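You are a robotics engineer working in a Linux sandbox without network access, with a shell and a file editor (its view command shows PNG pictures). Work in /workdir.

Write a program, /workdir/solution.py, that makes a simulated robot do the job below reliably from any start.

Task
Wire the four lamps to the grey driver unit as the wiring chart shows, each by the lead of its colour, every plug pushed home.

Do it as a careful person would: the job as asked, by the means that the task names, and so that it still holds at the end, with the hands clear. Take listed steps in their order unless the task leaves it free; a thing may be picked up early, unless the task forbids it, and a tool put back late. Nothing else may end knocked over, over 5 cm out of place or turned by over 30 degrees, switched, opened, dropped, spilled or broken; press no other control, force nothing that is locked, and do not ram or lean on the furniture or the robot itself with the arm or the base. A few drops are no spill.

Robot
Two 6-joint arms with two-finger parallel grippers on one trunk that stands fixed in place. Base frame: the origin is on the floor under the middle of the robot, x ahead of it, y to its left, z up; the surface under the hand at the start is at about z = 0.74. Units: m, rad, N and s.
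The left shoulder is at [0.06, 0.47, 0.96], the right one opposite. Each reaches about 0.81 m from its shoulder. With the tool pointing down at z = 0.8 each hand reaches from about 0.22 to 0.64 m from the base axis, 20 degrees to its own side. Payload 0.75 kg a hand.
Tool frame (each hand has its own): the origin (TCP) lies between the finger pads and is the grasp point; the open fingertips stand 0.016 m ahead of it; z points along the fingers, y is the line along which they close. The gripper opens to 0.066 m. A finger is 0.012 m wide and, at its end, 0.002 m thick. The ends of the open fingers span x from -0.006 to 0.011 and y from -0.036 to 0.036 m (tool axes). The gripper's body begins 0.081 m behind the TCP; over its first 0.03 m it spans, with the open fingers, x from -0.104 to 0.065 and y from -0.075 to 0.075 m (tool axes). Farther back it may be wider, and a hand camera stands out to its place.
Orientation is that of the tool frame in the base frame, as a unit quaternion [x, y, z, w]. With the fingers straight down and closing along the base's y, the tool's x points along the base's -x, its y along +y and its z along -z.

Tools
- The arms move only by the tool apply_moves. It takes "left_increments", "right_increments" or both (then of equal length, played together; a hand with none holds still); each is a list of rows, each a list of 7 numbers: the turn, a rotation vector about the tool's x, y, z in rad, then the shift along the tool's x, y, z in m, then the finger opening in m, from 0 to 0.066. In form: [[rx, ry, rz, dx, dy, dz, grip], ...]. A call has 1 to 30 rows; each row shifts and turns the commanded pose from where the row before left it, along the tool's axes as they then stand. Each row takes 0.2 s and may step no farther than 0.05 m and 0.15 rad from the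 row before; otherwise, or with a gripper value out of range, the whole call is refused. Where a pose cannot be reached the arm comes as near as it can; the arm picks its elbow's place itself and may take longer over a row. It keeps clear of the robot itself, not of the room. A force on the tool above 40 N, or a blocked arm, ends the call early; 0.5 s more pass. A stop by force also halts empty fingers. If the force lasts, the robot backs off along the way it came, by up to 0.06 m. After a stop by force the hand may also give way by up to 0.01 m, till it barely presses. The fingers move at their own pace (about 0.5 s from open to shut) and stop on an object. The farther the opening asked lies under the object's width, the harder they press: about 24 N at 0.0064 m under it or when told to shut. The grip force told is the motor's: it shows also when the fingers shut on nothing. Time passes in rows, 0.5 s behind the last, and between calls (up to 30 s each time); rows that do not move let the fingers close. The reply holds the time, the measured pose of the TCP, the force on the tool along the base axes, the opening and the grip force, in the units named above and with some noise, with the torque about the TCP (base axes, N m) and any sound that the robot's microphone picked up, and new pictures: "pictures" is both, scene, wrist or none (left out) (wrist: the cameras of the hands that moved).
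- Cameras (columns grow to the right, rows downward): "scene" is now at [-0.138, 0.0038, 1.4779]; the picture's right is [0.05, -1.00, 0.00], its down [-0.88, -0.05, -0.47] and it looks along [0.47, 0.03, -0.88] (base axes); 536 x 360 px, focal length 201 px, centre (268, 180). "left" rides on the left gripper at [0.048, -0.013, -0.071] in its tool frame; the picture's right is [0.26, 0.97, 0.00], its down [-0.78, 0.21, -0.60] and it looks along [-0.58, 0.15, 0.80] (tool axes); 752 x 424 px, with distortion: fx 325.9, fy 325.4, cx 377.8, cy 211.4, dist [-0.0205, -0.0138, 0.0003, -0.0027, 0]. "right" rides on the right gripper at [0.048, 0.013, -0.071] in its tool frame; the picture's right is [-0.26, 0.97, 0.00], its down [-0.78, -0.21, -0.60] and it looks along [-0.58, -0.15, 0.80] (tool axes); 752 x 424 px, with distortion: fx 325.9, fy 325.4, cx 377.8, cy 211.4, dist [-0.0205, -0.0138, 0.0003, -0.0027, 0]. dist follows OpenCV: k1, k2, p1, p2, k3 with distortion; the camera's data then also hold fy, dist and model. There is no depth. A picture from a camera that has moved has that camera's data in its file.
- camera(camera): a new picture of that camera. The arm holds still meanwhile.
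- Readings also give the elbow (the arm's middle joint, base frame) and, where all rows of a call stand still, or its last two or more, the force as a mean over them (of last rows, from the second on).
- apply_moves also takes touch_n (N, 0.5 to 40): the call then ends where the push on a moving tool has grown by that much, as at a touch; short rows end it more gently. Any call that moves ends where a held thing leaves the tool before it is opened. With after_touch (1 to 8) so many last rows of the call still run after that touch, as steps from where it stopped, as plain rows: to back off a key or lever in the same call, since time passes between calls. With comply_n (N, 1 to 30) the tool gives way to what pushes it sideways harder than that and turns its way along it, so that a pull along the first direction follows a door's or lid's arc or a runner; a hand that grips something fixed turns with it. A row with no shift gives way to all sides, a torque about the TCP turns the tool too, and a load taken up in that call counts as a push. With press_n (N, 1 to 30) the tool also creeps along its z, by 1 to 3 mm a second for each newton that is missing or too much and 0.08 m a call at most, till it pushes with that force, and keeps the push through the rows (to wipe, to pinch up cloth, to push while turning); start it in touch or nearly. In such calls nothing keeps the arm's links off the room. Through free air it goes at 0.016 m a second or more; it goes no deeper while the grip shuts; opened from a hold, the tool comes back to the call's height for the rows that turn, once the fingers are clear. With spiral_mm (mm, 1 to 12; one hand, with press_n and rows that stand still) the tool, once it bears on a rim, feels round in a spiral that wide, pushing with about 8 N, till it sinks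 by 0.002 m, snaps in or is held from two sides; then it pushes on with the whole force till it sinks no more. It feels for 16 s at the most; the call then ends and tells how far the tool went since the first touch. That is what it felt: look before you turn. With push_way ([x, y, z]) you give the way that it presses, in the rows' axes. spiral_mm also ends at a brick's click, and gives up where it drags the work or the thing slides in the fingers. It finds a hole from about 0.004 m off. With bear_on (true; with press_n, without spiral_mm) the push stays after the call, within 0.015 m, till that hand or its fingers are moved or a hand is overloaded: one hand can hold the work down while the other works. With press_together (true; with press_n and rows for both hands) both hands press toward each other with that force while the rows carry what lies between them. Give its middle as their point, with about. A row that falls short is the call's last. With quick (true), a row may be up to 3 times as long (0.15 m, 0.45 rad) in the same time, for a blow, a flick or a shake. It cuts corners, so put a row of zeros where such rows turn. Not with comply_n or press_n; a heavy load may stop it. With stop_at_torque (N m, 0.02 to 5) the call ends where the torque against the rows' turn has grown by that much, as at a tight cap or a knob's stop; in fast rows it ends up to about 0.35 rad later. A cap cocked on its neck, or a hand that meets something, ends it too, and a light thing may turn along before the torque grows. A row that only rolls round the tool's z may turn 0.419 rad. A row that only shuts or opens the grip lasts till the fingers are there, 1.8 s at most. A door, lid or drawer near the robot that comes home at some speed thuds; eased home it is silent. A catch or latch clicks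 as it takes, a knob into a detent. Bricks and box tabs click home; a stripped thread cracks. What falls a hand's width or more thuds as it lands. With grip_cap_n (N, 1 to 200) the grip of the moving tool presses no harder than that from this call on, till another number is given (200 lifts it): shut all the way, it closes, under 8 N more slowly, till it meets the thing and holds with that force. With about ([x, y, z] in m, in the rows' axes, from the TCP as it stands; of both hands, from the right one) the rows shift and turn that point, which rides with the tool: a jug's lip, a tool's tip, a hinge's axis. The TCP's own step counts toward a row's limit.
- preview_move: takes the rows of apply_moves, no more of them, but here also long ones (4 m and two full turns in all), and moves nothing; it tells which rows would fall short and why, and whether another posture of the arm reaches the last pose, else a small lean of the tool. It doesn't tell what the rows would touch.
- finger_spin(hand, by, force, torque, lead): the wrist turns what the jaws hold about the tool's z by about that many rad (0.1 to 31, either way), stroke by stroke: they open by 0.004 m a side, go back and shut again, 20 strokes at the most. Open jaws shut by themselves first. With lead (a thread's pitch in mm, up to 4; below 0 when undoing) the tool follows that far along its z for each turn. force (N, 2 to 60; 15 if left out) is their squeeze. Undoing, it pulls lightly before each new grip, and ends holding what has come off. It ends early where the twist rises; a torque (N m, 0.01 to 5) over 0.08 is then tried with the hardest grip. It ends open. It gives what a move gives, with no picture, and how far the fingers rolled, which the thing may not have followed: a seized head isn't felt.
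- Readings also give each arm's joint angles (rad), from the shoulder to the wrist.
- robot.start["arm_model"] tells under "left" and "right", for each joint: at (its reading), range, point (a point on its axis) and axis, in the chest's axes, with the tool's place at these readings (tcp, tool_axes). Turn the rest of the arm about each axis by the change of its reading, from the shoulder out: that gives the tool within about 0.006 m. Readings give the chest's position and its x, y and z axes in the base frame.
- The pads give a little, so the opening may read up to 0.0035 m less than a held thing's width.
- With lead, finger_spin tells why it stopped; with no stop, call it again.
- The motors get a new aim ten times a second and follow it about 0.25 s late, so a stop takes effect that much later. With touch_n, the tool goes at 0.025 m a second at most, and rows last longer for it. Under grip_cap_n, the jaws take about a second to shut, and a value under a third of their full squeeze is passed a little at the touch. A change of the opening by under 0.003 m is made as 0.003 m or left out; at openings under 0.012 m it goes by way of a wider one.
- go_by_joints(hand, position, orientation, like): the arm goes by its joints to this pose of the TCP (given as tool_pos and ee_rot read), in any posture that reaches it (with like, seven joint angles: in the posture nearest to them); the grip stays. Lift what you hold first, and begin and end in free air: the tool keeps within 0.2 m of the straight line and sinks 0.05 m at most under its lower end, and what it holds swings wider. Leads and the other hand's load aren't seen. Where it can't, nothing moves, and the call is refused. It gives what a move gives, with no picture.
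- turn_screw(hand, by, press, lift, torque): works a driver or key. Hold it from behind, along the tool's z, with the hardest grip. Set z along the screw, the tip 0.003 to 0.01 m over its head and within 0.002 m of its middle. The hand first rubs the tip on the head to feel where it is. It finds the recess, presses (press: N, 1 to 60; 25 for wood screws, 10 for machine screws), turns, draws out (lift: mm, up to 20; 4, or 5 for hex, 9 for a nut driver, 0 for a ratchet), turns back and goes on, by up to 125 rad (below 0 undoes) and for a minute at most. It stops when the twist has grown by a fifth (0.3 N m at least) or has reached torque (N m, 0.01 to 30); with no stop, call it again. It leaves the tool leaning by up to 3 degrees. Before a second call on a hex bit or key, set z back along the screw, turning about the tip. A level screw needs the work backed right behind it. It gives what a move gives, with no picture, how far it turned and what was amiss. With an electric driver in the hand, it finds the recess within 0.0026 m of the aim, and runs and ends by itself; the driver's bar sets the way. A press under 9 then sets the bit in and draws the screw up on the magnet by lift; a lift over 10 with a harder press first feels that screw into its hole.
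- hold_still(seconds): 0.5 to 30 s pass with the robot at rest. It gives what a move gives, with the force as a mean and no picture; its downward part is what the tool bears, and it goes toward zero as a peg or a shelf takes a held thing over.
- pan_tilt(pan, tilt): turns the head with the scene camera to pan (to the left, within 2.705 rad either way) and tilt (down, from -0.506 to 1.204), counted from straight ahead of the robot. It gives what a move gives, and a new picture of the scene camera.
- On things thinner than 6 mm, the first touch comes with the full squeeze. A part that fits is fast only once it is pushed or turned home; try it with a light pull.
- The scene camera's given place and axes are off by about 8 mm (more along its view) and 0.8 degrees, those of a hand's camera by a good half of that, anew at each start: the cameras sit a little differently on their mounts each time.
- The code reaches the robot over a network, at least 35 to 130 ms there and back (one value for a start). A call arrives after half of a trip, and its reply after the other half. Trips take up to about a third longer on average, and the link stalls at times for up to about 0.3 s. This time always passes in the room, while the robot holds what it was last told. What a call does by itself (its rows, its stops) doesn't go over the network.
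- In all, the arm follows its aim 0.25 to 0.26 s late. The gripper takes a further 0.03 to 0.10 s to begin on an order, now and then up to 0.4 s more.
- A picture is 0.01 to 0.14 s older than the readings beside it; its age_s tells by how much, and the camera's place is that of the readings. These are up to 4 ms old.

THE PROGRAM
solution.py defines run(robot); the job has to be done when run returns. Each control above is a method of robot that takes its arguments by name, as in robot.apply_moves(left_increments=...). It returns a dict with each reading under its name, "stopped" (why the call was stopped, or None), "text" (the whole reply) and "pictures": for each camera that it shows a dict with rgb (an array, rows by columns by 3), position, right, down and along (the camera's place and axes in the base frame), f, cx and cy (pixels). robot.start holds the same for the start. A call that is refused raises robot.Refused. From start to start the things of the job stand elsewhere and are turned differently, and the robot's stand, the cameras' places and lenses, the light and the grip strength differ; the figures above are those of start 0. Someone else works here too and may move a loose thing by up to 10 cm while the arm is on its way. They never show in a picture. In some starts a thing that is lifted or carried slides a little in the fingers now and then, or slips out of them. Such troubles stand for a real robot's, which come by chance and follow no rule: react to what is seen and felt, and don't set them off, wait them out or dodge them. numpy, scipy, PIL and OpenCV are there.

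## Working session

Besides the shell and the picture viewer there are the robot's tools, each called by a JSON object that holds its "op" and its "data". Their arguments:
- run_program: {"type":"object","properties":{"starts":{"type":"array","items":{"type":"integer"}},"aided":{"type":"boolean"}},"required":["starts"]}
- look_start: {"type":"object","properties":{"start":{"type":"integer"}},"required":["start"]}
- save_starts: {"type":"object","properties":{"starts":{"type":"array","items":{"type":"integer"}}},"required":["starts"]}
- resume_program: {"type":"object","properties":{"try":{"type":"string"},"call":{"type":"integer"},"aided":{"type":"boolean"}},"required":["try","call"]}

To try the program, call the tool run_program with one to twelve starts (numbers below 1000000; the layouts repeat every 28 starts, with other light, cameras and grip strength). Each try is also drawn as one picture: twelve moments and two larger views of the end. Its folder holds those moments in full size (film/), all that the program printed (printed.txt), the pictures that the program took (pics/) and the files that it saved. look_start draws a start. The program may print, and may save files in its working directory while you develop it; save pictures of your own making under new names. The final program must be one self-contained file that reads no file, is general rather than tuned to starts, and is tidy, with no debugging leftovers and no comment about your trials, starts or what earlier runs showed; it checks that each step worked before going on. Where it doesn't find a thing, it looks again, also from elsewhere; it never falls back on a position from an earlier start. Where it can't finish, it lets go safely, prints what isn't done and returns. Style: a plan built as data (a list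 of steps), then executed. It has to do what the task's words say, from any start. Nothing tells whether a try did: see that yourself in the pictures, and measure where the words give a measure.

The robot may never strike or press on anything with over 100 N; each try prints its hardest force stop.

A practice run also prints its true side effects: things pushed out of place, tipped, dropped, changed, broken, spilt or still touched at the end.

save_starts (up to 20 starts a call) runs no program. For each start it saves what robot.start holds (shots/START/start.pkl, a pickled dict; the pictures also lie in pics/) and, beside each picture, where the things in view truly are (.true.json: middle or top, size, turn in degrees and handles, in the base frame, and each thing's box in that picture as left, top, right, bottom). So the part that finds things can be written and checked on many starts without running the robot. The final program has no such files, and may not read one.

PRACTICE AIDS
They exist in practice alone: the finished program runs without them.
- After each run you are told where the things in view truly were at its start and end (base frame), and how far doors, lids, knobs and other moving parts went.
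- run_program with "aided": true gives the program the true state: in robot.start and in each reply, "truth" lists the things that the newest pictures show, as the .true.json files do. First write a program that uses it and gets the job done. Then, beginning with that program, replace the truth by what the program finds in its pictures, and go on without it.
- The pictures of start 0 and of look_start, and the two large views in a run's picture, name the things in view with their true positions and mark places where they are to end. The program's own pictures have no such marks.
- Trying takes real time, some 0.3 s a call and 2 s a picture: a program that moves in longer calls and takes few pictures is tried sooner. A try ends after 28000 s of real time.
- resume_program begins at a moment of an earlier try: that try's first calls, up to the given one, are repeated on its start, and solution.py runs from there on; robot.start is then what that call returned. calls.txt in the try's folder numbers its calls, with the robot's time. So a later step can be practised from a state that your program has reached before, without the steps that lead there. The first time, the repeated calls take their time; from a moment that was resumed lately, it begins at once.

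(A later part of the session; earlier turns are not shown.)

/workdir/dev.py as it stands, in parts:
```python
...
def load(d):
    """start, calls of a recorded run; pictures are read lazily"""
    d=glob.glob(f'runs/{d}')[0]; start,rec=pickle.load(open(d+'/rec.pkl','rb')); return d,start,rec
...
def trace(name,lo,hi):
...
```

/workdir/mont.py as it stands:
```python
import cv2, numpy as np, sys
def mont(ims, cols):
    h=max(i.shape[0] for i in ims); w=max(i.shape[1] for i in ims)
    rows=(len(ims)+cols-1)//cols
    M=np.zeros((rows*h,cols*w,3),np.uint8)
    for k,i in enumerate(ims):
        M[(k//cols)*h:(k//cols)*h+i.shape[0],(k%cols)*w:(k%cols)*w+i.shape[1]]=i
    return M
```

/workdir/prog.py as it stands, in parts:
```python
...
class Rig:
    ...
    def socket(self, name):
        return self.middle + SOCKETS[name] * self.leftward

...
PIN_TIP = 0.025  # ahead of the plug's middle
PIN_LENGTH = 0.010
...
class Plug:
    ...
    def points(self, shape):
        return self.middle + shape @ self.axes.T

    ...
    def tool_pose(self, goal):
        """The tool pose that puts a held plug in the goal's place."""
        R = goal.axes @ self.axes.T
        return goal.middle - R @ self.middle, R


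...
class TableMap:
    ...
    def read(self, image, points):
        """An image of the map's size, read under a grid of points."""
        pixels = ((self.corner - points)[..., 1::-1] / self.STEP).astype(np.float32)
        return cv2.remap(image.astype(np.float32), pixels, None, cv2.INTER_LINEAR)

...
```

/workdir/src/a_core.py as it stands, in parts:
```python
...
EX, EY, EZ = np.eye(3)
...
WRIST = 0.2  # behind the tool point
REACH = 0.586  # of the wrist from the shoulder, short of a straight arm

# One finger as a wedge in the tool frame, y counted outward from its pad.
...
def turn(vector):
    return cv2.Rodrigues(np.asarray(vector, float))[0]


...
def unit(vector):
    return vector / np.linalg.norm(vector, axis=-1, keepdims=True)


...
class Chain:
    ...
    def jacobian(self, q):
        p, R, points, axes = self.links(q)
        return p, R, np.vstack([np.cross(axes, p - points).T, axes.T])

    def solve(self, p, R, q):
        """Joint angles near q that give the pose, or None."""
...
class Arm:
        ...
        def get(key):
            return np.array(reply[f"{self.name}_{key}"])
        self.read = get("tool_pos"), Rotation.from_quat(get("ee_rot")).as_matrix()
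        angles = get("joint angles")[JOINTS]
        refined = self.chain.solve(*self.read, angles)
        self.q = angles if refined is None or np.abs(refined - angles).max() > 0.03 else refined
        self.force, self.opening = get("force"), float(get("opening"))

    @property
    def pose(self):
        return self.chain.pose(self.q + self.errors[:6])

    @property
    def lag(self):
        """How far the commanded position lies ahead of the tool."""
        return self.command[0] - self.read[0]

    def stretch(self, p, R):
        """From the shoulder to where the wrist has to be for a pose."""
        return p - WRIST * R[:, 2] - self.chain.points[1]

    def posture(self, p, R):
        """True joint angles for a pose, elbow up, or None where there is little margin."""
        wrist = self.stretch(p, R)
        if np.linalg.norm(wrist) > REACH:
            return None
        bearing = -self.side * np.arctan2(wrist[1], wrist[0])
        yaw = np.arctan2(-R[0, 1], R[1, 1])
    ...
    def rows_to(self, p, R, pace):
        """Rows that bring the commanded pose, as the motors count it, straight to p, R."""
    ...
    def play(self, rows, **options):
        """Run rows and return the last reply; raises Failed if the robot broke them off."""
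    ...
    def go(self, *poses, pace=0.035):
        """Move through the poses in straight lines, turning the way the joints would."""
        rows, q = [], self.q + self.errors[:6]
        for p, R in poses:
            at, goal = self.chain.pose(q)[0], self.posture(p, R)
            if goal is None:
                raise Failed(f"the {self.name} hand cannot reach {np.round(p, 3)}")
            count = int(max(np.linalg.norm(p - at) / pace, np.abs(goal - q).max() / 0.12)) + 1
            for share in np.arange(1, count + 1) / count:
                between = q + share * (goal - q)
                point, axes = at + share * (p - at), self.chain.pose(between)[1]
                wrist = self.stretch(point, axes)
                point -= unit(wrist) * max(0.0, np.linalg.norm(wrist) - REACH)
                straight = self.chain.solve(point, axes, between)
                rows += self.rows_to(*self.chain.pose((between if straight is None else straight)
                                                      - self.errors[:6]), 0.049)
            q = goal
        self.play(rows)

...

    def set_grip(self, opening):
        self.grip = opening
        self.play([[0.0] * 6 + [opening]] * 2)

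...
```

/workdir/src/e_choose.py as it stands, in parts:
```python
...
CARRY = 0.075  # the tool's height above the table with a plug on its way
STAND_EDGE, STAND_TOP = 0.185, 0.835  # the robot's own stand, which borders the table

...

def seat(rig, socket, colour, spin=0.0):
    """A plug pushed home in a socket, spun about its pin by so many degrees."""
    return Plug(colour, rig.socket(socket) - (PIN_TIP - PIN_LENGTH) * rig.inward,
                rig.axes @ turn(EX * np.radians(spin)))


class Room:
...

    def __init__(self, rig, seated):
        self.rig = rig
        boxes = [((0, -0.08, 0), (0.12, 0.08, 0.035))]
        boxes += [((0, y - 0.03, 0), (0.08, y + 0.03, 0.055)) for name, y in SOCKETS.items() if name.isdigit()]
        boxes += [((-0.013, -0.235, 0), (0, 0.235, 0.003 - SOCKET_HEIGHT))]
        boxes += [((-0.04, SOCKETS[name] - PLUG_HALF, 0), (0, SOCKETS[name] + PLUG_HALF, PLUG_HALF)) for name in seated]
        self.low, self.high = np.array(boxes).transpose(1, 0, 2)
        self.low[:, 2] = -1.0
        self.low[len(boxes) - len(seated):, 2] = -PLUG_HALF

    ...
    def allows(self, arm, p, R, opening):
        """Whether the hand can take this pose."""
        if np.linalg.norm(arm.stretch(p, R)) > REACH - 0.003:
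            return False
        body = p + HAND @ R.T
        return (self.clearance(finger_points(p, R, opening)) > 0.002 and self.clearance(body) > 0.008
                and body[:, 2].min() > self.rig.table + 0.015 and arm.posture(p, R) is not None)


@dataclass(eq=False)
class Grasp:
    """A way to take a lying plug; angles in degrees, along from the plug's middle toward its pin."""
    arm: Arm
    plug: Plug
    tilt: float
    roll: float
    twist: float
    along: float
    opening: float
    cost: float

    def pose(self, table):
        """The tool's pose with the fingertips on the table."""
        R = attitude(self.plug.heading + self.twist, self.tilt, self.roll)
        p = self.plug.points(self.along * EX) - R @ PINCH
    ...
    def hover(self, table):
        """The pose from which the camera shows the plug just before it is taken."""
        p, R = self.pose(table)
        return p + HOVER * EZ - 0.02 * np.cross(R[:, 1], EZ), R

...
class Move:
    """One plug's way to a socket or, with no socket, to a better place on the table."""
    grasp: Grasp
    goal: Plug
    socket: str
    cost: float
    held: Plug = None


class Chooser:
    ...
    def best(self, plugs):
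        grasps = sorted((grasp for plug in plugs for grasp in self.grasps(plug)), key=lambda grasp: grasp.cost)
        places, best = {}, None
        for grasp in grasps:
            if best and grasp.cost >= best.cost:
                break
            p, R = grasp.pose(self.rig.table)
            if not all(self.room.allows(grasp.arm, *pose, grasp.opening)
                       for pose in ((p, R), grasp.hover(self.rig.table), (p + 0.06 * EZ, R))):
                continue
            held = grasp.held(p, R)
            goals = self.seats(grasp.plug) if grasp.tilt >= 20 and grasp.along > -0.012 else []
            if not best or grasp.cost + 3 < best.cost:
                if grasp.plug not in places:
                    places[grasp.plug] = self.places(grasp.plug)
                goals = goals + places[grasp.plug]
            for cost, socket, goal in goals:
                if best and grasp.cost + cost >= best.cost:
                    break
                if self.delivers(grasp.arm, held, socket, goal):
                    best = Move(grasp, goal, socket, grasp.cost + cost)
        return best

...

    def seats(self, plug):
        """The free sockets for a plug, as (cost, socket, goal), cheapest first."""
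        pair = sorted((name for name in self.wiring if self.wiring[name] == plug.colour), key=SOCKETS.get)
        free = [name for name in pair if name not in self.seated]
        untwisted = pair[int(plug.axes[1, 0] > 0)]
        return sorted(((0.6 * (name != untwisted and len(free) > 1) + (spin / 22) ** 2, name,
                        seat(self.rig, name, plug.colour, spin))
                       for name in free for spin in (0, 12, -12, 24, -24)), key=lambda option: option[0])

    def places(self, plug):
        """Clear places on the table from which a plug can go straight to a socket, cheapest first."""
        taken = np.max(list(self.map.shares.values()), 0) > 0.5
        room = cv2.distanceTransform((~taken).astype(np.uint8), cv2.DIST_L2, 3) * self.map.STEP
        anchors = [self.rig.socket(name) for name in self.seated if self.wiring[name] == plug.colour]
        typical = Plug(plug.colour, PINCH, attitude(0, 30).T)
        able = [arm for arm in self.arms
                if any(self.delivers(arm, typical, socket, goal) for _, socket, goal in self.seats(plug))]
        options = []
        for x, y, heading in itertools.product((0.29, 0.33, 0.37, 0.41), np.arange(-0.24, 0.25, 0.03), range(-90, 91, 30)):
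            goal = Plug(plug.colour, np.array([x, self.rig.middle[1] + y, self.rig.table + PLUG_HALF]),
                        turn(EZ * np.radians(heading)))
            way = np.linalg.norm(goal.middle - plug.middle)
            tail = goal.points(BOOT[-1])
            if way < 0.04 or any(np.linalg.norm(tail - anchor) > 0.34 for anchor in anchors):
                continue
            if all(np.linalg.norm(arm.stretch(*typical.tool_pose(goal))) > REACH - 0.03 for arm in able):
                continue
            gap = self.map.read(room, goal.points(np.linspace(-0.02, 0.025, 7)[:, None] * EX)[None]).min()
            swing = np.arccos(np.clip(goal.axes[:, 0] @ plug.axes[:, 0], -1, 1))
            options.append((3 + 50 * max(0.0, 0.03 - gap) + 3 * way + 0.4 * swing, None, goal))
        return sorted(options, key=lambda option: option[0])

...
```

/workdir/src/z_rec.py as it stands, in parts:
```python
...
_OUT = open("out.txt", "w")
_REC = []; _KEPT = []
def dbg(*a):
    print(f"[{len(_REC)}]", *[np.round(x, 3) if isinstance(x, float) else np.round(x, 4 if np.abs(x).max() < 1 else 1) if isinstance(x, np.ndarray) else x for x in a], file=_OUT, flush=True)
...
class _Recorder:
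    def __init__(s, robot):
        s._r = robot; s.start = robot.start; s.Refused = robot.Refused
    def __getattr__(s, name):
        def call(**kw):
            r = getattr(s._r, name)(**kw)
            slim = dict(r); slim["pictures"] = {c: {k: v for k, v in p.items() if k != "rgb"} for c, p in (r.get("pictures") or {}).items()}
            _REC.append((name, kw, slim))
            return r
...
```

```bash
cd /workdir && python -c "
from dev import *
trace('017_start21',84,98)
trace('017_start0',1842,1857)
trace('017_start0',3104,3114)
" | cut -c1-230 | head -60
```

```text
84 r 1 176.6 cmd [ 469.6 -209.8  794. ] lag [ 2.  -0.8 -3.2] rot [-0.2 -0.1  0.2] dq [-0.2  0.6 -0.2 -0.8 -0.3  0.3] F [-6.9 -4.6  2.3] 0.012  
85 r 1 177.3 cmd [ 471.  -210.   793.7] lag [ 2.7 -0.2 -2.5] rot [-0.1 -0.1  0.3] dq [-0.2  0.6 -0.4 -0.4 -0.3 -0.1] F [-6.  -4.2  2.6] 0.012  
86 r 1 178.1 cmd [ 473.3 -209.3  794.4] lag [ 2.5  0.  -2.5] rot [-0.2 -0.1  0.4] dq [-0.2  0.6 -0.4 -0.4 -0.3 -0.2] F [-6.5 -3.5  2. ] 0.012  
87 r 1 178.8 cmd [ 475.3 -209.   794.5] lag [ 3.1 -1.3 -2.3] rot [-0.1 -0.1  0.3] dq [-0.4  0.5 -0.3 -0.4 -0.4 -0.3] F [-6.8 -5.1  1.7] 0.012  
88 r 1 179.6 cmd [ 477.3 -210.4  794.7] lag [ 4.2 -1.3 -2.3] rot [-0.  -0.2  0.3] dq [-0.5  0.6 -0.4 -0.5 -0.6 -0.3] F [-8.3 -4.9  4.9] 0.012  
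89 r 1 180.4 cmd [ 479.3 -210.5  795.6] lag [ 6.2 -1.3 -1.5] rot [ 0.1 -0.2  0.3] dq [-0.7  0.7 -0.8  0.1 -0.5 -1. ] F [-11.   -6.1   5.4] 0.012  
90 r 1 181.1 cmd [ 481.3 -210.4  796.3] lag [ 5.9 -1.2 -1.2] rot [ 0.1 -0.5  0.3] dq [-0.6  0.6 -0.6 -0.6 -0.6 -0.2] F [-11.2  -6.9   4.5] 0.012  
91 r 1 181.9 cmd [ 483.3 -210.4  796.9] lag [ 7.  -1.  -0.6] rot [ 0.2 -0.6  0.4] dq [-0.7  0.6 -0.7 -0.6 -0.7 -0.4] F [-13.5  -7.6   5.8] 0.012  
92 r 1 182.6 cmd [ 485.3 -210.2  797.5] lag [ 8.7 -0.9 -0.1] rot [ 0.3 -0.8  0.5] dq [-0.8  0.6 -0.8 -0.8 -0.9 -0.3] F [-16.9  -7.7   7.3] 0.012  
93 r 1 183.4 cmd [ 487.3 -210.1  798.2] lag [ 9.5 -0.8  0.3] rot [ 0.4 -0.9  0.4] dq [-0.9  0.6 -0.9 -0.9 -1.  -0.2] F [-16.2  -7.6   5. ] 0.012  
94 r 1 184.2 cmd [ 489.3 -210.   798.6] lag [11.1 -0.7  0.6] rot [ 0.6 -1.   0.4] dq [-1.   0.7 -1.1 -0.8 -1.1 -0.4] F [-17.4  -8.2   5.8] 0.012  
95 r 1 184.9 cmd [ 491.3 -209.9  799. ] lag [12.2 -0.5  1.1] rot [ 0.7 -1.3  0.4] dq [-1.   0.7 -1.2 -1.1 -1.3 -0. ] F [-19.6 -11.    8. ] 0.012  
96 r 1 185.7 cmd [ 493.3 -209.7  799.7] lag [10.2 -0.6  1.7] rot [ 0.7 -1.2  0.6] dq [-1.   0.4 -0.8 -0.8 -1.5 -0.4] F [-15.6  -7.5   6.7] 0.012  ['heard: snap']
97 r 2 186.6 cmd [ 485.6 -209.1  795.5] lag [ 2.  -0.1 -1.8] rot [ 0.5 -0.6  0.8] dq [-0.3  0.2  0.4 -1.3 -1.5  0.6] F [-4.7 -1.   8.2] 0.012  
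98 r 2 187.8 cmd [ 485.6 -209.1  795.5] lag [-0.2 -2.7 -3. ] rot [-0.2  0.3 -0.1] dq [-0.3  0.2  0.2 -0.1 -0.2 -0. ] F [1.1 0.7 2. ] 0.024  
1842 l 1 1912.1 cmd [481.   95.6 799.1] lag [11.4  4.5  1.9] rot [-0.3 -0.8  0.2] dq [-1.2  0.3 -0.7 -0.5 -0.6 -0.5] F [-14.   12.4   4.4] 0.012  
1843 l 1 1913.0 cmd [483.   95.9 800. ] lag [13.2  4.9  2.7] rot [-0.5 -0.9  0.1] dq [-1.4  0.2 -0.7 -0.5 -0.9 -0.6] F [-14.7  12.4   4.9] 0.012  
1844 l 1 1913.8 cmd [485.   96.2 800.8] lag [15.1  5.3  3.4] rot [-0.6 -1.1  0.2] dq [-1.6  0.2 -0.8 -0.5 -0.9 -0.7] F [-17.8  13.7   4.9] 0.012  
1845 l 1 1914.7 cmd [486.9  96.6 801.6] lag [15.2  5.6  4. ] rot [-0.7 -1.2  0.3] dq [-1.5  0.2 -0.8 -0.6 -0.9 -0.5] F [-17.7  13.7   5.6] 0.012  
1846 l 1 1915.5 cmd [488.9  97.  802.3] lag [16.9  6.2  4.6] rot [-0.8 -1.4  0.3] dq [-1.7  0.1 -0.8 -0.9 -1.2 -0.5] F [-19.5  14.7   6.4] 0.012  
1847 l 1 1916.3 cmd [490.9  97.4 803.1] lag [18.8  6.8  5.6] rot [-0.9 -1.6  0.3] dq [-1.9  0.1 -0.8 -1.  -1.3 -0.5] F [-21.3  16.3   5.4] 0.012  
1848 l 1 1917.2 cmd [492.9  98.  804.2] lag [20.7  7.4  6.6] rot [-1.  -1.8  0.3] dq [-2.1  0.  -0.9 -1.  -1.5 -0.7] F [-21.   15.1   4.9] 0.012  
1849 l 1 1918.0 cmd [494.9  98.5 805.3] lag [22.3  8.   7.6] rot [-1.  -1.9  0.5] dq [-2.2  0.  -1.1 -1.  -1.3 -0.7] F [-20.8  15.9   4.9] 0.012  
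1850 l 1 1918.9 cmd [496.9  99.2 806.4] lag [24.1  8.6  8.8] rot [-1.2 -2.   0.6] dq [-2.4  0.  -1.3 -1.  -1.4 -0.8] F [-22.2  14.6   6.5] 0.012  
1851 l 1 1919.7 cmd [498.9  99.8 807.6] lag [25.9  9.3  9.9] rot [-1.2 -2.3  0.7] dq [-2.5 -0.  -1.4 -1.2 -1.4 -0.7] F [-24.7  17.3   5.9] 0.012  
1852 l 1 1920.6 cmd [500.9 100.5 809. ] lag [27.8  9.9 11.1] rot [-1.2 -2.5  0.9] dq [-2.6 -0.  -1.6 -1.4 -1.3 -0.5] F [-26.1  17.8   4.6] 0.012  
1853 l 1 1921.4 cmd [502.9 101.3 810.3] lag [29.7 10.8 12.4] rot [-1.3 -2.6  0.8] dq [-2.9 -0.1 -1.7 -1.3 -1.4 -0.9] F [-27.4  18.2   5.8] 0.012  
1854 l 1 1922.2 cmd [504.9 101.9 811.6] lag [31.6 11.5 13.6] rot [-1.6 -2.9  1. ] dq [-3.  -0.2 -1.6 -1.4 -1.7 -0.7] F [-28.   18.8   4.6] 0.012  
1855 l 1 1923.1 cmd [506.9 102.7 813. ] lag [33.5 12.4 14.6] rot [-1.6 -3.1  1.1] dq [-3.2 -0.2 -1.7 -1.6 -1.7 -0.7] F [-30.3  19.7   5.4] 0.012  
1856 l 7 1925.1 cmd [478.1  92.7 798.5] lag [1.7 2.4 2.2] rot [-0.4 -0.4 -0.2] dq [-0.4 -0.6  0.9 -0.3 -1.   0. ] F [ 2.1 -5.4  3.1] 0.012  ['heard: snap']
1857 l 2 1926.4 cmd [478.1  92.7 798.5] lag [1.3 3.3 2.3] rot [-0.1 -0.3 -0.1] dq [-0.3 -0.7  0.9 -0.4 -0.6  0. ] F [ 2.2 -2.8  0.8] 0.024  
3104 l 1 3177.6 cmd [483.3  23.  784.2] lag [2.8 4.8 0.3] rot [-0.2 -0.2  0. ] dq [-0.5 -1.6  3.1 -0.  -1.8 -0.3] F [-14.9  15.9   2.2] 0.012  
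3105 l 1 3178.4 cmd [485.4  22.9 784. ] lag [4.  5.1 1.2] rot [-0.2 -0.3  0.2] dq [-0.6 -1.6  2.9 -0.1 -1.8 -0.3] F [-14.1  14.5   1.4] 0.012  
3106 l 1 3179.2 cmd [487.3  23.8 785.5] lag [3.5 5.7 0.4] rot [-0.2 -0.5  0.2] dq [-0.5 -2.3  4.6 -0.2 -2.8 -0.2] F [-13.7  13.5   1.8] 0.012  
3107 l 1 3180.3 cmd [489.3  23.8 784.3] lag [ 3.1  6.4 -4.3] rot [ 0.1 -0.1  0.1] dq [-0.6 -1.6  4.  -0.2 -2.4 -0.4] F [-16.   17.7   3.5] 0.012  
3108 l 1 3181.1 cmd [491.3  24.5 779.4] lag [  3.1   8.7 -10.9] rot [0.7 0.3 0.3] dq [-0.7 -0.7  3.6 -0.3 -2.1 -0.2] F [-3.6  2.1  4.9] 0.012  
3109 l 1 3181.9 cmd [493.3  26.9 772.7] lag [  6.   11.7 -11.3] rot [0.7 0.2 0.7] dq [-1.  -0.9  4.  -0.3 -2.5 -0.2] F [-1.  -2.5  6.6] 0.012  
3110 l 1 3182.9 cmd [495.3  30.6 772.9] lag [ 9.9 14.2 -4.6] rot [ 0.5 -0.2  0.8] dq [-1.4 -1.6  4.  -0.4 -2.3 -0.5] F [-4.4 -2.   4.8] 0.012  
3111 l 1 3183.7 cmd [497.3  33.1 779.7] lag [12.5 14.8  2.2] rot [ 0.1 -0.5  1.1] dq [-1.6 -2.2  4.1 -0.4 -2.2 -0.4] F [-7.8  3.3  1.7] 0.012  
3112 l 1 3184.6 cmd [499.3  33.8 786.6] lag [14.5 11.8  7.9] rot [-0.4 -1.   1.1] dq [-1.6 -1.9  2.4 -0.4 -1.6 -0.4] F [-12.4   8.   -0.3] 0.012  
3113 l 1 3185.8 cmd [501.3  30.8 792.4] lag [ 12.5  13.1 -10.2] rot [ 0.9 -0.5  0.9] dq [-1.4  0.7  0.6 -1.  -1.  -0.4] F [ 9.8 -9.8 -2.8] 0.0122 stopped in row 1 (left hand): the force on the tool passed its limit at 40 N (the re
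3114 l 2 3187.0 cmd [488.8  17.7 802.6] lag [-1.  -0.2 -1.7] rot [-0.1  0.2  0.1] dq [ 0.  -0.3  0.9  0.2 -0.6  0.1] F [ 8.  -9.5 -1.2] 0.0271  
```

```bash
cd /workdir && cat t18.py | head -50; cat t19.py | head -50; cat t20.py | head -60
```

```text
import pickle,numpy as np
from dev import *
R=pickle.load(open('R.pkl','rb'))
im=np.full((560,1120,3),255,np.uint8)
for j,arm in enumerate(SIDES):
    P=lambda u:(int(280+560*j-u[0]*70),int(280-u[1]*70))
    for r in (1,2,3): cv2.circle(im,P((0,0)),70*r,(200,200,200),1)
    for r in R:
        if r['arm']!=arm or not r['path']: continue
        p=np.array(r['path']); c=p[np.argmax(p[:,0]>-0.6)]; u=c[1:3]+r['aim']-(r['off'] if r['sc']>0.65 else 0)
        i=np.argmax(p[:,3]>7.9) if (p[:,3]>7.9).any() else -1; d=p[i,0]
        col=cv2.applyColorMap(np.uint8([[np.clip(d/4.5*255,0,255)]]),cv2.COLORMAP_JET)[0,0].tolist()
        cv2.circle(im,P(u),6,col,-1)
cv2.imwrite('v/a.png',im)
from dev import *
D=[]
for name in ('017_start0','017_start21'):
    d,start,rec=load(name); rb=types.SimpleNamespace(start=start); A={h:Arm(rb,h) for h in SIDES}
    for i,(n,kw,r) in enumerate(rec[:1900]):
        for h,a in A.items():
            rows=kw.get(h+'_increments')
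            if not rows: continue
            p,R=a.command
            for row in rows: p=p+R@np.array(row[3:6]); R=R@turn(row[:3])
            a.command=p,R; a.take(r)
            if r['stopped'] or 'out of reach' in r['text']: a.command=a.read; continue
            qc=a.chain.solve(p,R,a.q)
            if qc is None or len(rows)>1: continue
            D.append((name,h,i,qc,a.q,np.array(r[h+'_joint angles'])[JOINTS],a.chain.jacobian(a.q)[2],np.r_[r[h+'_force'],r[h+'_torque']]))
pickle.dump(D,open('D.pkl','wb'))
from dev import *
from scipy.optimize import nnls
import re
def nums(s): return np.array([float(x) for x in re.findall(r'-?\d+\.?\d*(?:e-?\d+)?',s)])
D={(d[0],d[2]+1):d for d in pickle.load(open('D.pkl','rb'))}
X=[];Y=[];T=[];Q=[]
for name in ('017_start0','017_start21'):
    for l in open(f'runs/{name}/out.txt'):
        if not l.startswith('['): continue
        k=int(l[1:l.index(']')]); w=l.split()
        if (name,k) not in D: continue
        d=D[name,k]
        if w[1]=='near': base=d; F0=d[7][:3] if w[2]!='-0.002' else (F0+d[7][:3])/2
        if w[1]=='press':
            n=nums(l[l.index('press'):]); lag=n[3:6]*1e-3; F=-(d[7][:3]-F0); J=d[6][:3]
            if n[3]>6:
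                X.append(J*(J.T@F)); Y.append(lag); T.append(J.T@F); Q.append((d[3]-d[4])-(base[3]-base[4]))
                if n[3]>13: print(name,k,d[1][0],n[:3],'lag',n[3:6],'F',F.round(0),'read',np.linalg.norm(d[7][:3]).round(0))
X=np.concatenate(X);Y=np.concatenate(Y);T=np.array(T);Q=np.array(Q)
c=nnls(X,Y)[0]; print(1/(c+1e-9),(X@c-Y).std(),Y.std())
for j in range(5): print(j,(T[:,j]@Q[:,j])/(Q[:,j]@Q[:,j]),(T[:,j]@T[:,j])/(T[:,j]@Q[:,j]),T[:,j].mean(),np.degrees(Q[:,j].mean()))
```

```bash
cd /workdir && cp -r src src_017 && python - <<'E'
import re
def sub(f,a,b):
    s=open(f).read(); assert s.count(a)==1,(f,a,s.count(a)); open(f,'w').write(s.replace(a,b))
f='src/a_core.py'
sub(f,'REACH = 0.586  # of the wrist from the shoulder, short of a straight arm\n','REACH = 0.592  # of the wrist from the shoulder, short of a straight arm\nSTIFFNESS = np.array([80.0, 120.0, 250.0, 80.0, 150.0, 80.0])  # of the joints, in N m per rad\n')
sub(f,'''        return p - WRIST * R[:, 2] - self.chain.points[1]

''','''        return p - WRIST * R[:, 2] - self.chain.points[1]

    def within_reach(self, p, R):
        """The position, drawn toward the shoulder if the arm would be all but straight."""
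        wrist = self.stretch(p, R)
        return p - unit(wrist) * max(0.0, np.linalg.norm(wrist) - REACH + 0.006)

''')
sub(f,'''                point, axes = at + share * (p - at), self.chain.pose(between)[1]
                wrist = self.stretch(point, axes)
                point -= unit(wrist) * max(0.0, np.linalg.norm(wrist) - REACH)
                straight = self.chain.solve(point, axes, between)
''','''                axes = self.chain.pose(between)[1]
                straight = self.chain.solve(self.within_reach(at + share * (p - at), axes), axes, between)
''')
sub(f,'''    @property
    def lag(self):
        """How far the commanded position lies ahead of the tool."""
        return self.command[0] - self.read[0]
''','''    @property
    def trail(self):
        """How far each joint lies behind its command."""
        commanded = self.chain.solve(*self.command, self.q)
        return np.zeros(6) if commanded is None else commanded - self.q
''')
sub(f,'''    def set_grip(self, opening):''','''    def bear(self, q, trail, force):
        """Push with a force from the joint angles q: each soft joint is led by its share of the load."""
        lead = self.chain.jacobian(q)[2][:3].T @ force / STIFFNESS
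        start = self.q + self.trail
        count = int(np.abs(q + trail + lead - start).max() / 0.012) + 1
        self.play([row for between in np.linspace(start, q + trail + lead, count + 1)[1:]
                   for row in self.rows_to(*self.chain.pose(between), 0.049)])

    def set_grip(self, opening):''')

f='src/e_choose.py'
sub(f,'''def seat(rig, socket, colour, spin=0.0):
    """A plug pushed home in a socket, spun about its pin by so many degrees."""
    return Plug(colour, rig.socket(socket) - (PIN_TIP - PIN_LENGTH) * rig.inward,
                rig.axes @ turn(EX * np.radians(spin)))
''','''def seat(rig, socket, colour, spin=0.0, pitch=0.0):
    """A plug pushed home in a socket, spun about its pin and pitched by so many degrees."""
    axes = rig.axes @ turn(EY * np.radians(pitch)) @ turn(EX * np.radians(spin))
    return Plug(colour, rig.socket(socket) - (PIN_TIP - PIN_LENGTH) * axes[:, 0], axes)


def strain(arm, p, R):
    """A cost for a pose that stretches the arm, which blurs its sense of force."""
    return (max(0.0, np.linalg.norm(arm.stretch(p, R)) - 0.52) / 0.06) ** 2
''')
sub(f,'''    def __init__(self, rig, seated):
        self.rig = rig
''','''    def __init__(self, rig, seated, reach=REACH - 0.014):
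        self.rig, self.reach = rig, reach
''')
sub(f,'> REACH - 0.003:','> self.reach:')
sub(f,'''and arm.posture(p, R) is not None)

''','''and arm.posture(p, R) is not None)

    def delivers(self, arm, held, socket, goal):
        """Whether the hand can bring a held plug to its goal, in a socket or on the table."""
        p, R = held.tool_pose(goal)
        before = p + (0.025 * (EZ - self.rig.inward) if socket else 0.04 * EZ)
        return self.allows(arm, p, R, 0.022) and self.allows(arm, before, R, 0.014)

    def seating(self, arm, held, socket):
        """The easiest way for this hand to put the held plug in the socket, or None."""
        options = []
        for spin, pitch in itertools.product((0, 12, -12, 24, -24, 33, -33), (0, 3, -3, 6, -6)):
            goal = seat(self.rig, socket, held.colour, spin, pitch)
            options.append(((spin / 22) ** 2 + (pitch / 3) ** 2 + strain(arm, *held.tool_pose(goal)), goal))
        options.sort(key=lambda option: option[0])
        return next((goal for _, goal in options if self.delivers(arm, held, socket, goal)), None)

''')
s=open(f).read()
a=s.index('            p, R = grasp.pose(self.rig.table)\n            if not all'); b=s.index('    def seats(self, plug):')
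s=s[:a]+'''            arm, (p, R) = grasp.arm, grasp.pose(self.rig.table)
            held, effort = grasp.held(p, R), grasp.cost + 0.5 * strain(arm, p, R)
            goals = [(cost + strain(arm, *held.tool_pose(goal)), socket, goal) for cost, socket, goal in seats[grasp.plug]
                     if grasp.tilt >= 20 and grasp.along > -0.012]
            if not best or effort + SET_ASIDE < best.cost:
                if grasp.plug not in places:
                    places[grasp.plug] = self.places(grasp.plug)
                goals += places[grasp.plug]
            goals = sorted((goal for goal in goals if not best or effort + goal[0] < best.cost), key=lambda goal: goal[0])
            if goals and all(self.room.allows(arm, *pose, grasp.opening)
                             for pose in ((p, R), grasp.hover(self.rig.table), (p + 0.06 * EZ, R))):
                best = next((Move(grasp, goal, socket, effort + cost, held) for cost, socket, goal in goals
                             if self.room.delivers(arm, held, socket, goal)), best)
        return best

'''+s[b:]
s=s.replace('        places, best = {}, None\n','        seats, places, best = {plug: self.seats(plug) for plug in plugs}, {}, None\n')
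s=s.replace('if any(self.delivers(','if any(self.room.delivers(')
s=s.replace('options.append((3 + 50','options.append((SET_ASIDE + 50')
s=s.replace("STAND_EDGE, STAND_TOP","SET_ASIDE = 3.5  # the cost of a move that only brings a plug to a better place\nSTAND_EDGE, STAND_TOP",1)
s=s.replace("    held: Plug = None\n","    held: Plug  # in the tool frame\n")
s=s.replace('''        """The free sockets for a plug, as (cost, socket, goal), cheapest first."""''','''        """The free sockets for a plug, as (cost, socket, goal)."""''')
s=s.replace('''        return sorted(((0.6 * (name != untwisted and len(free) > 1) + (spin / 22) ** 2, name,
                        seat(self.rig, name, plug.colour, spin))
                       for name in free for spin in (0, 12, -12, 24, -24)), key=lambda option: option[0])''','''        return [(0.6 * (name != untwisted and len(free) > 1) + (spin / 22) ** 2, name,
                 seat(self.rig, name, plug.colour, spin)) for name in free for spin in (0, 12, -12, 24, -24)]''')
s=s.replace('straight to a socket, cheapest first."""','straight to a socket."""').replace('''0.4 * swing, None, goal))
        return sorted(options, key=lambda option: option[0])''','''0.4 * swing, None, goal))
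        return options''')
s=s.replace('> REACH - 0.03 for arm in able','> REACH - 0.036 for arm in able')
open(f,'w').write(s)

f='src/z_rec.py'
sub(f,'''        def call(**kw):
''','''        def call(**kw):
            if len(_REC) > _MOST_CALLS or _time.time() - _T0 > _MOST_TIME: raise RuntimeError("development guard")
''')
sub(f,'_REC = []; _KEPT = []\n','_REC = []; _KEPT = []; _T0 = _time.time(); _MOST_CALLS = 800; _MOST_TIME = 3000\n')
E
cat t15.py
```

```text
from dev import *
import time
for name in RUNS:
    A,V,rig=calibrated(name)
    d,start,rec=load(name)
    job=Job(types.SimpleNamespace(start=start)); job.arms=list(A.values()); job.rig=rig
    vs=[v for v in V.values() if v.marks]
    for a in A.values(): a.table_colour=table_colour([v for v in vs if v.arm is a],rig)
    job.wiring={'A': 'red', '2': 'red', 'B': 'yellow', '3': 'yellow', 'C': 'blue', '1': 'blue', 'D': 'green', '4': 'green'}
    views=[V[k] for k,_ in tagged(name,'survey')]
    t=time.time(); m=job.table_map(views); plugs=job.loose_plugs(m,views); print(name,rig.middle,time.time()-t)
    for p in plugs:
        t=time.time(); move=Chooser(job.arms,rig,job.wiring,{},m,[]).best([p])
        if not move: print(p.colour,p.middle,'none',time.time()-t); continue
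        g=move.grasp; print(g.plug.colour, g.plug.middle, round(g.plug.heading), g.arm.name, "tilt", g.tilt, "roll", g.roll, "twist", g.twist, "along", g.along, "open", g.opening, "->", move.socket, move.goal.middle, np.degrees(turn_vector(move.goal.axes)).round(), "cost %.2f %.2f  %.1fs"%(g.cost, move.cost,time.time()-t))
    for a in A.values():
        print(a.name,[a.posture(*mirrored(a,*p)) is not None for p in (PARKED,)+FIRST_LOOKS+SURVEY+CLOSE_SURVEY],[a.posture(*viewpoint(a,seat(rig,s,'red').middle,attitude(-25*a.side,10),0.15)) is not None for s in SOCKETS])
```

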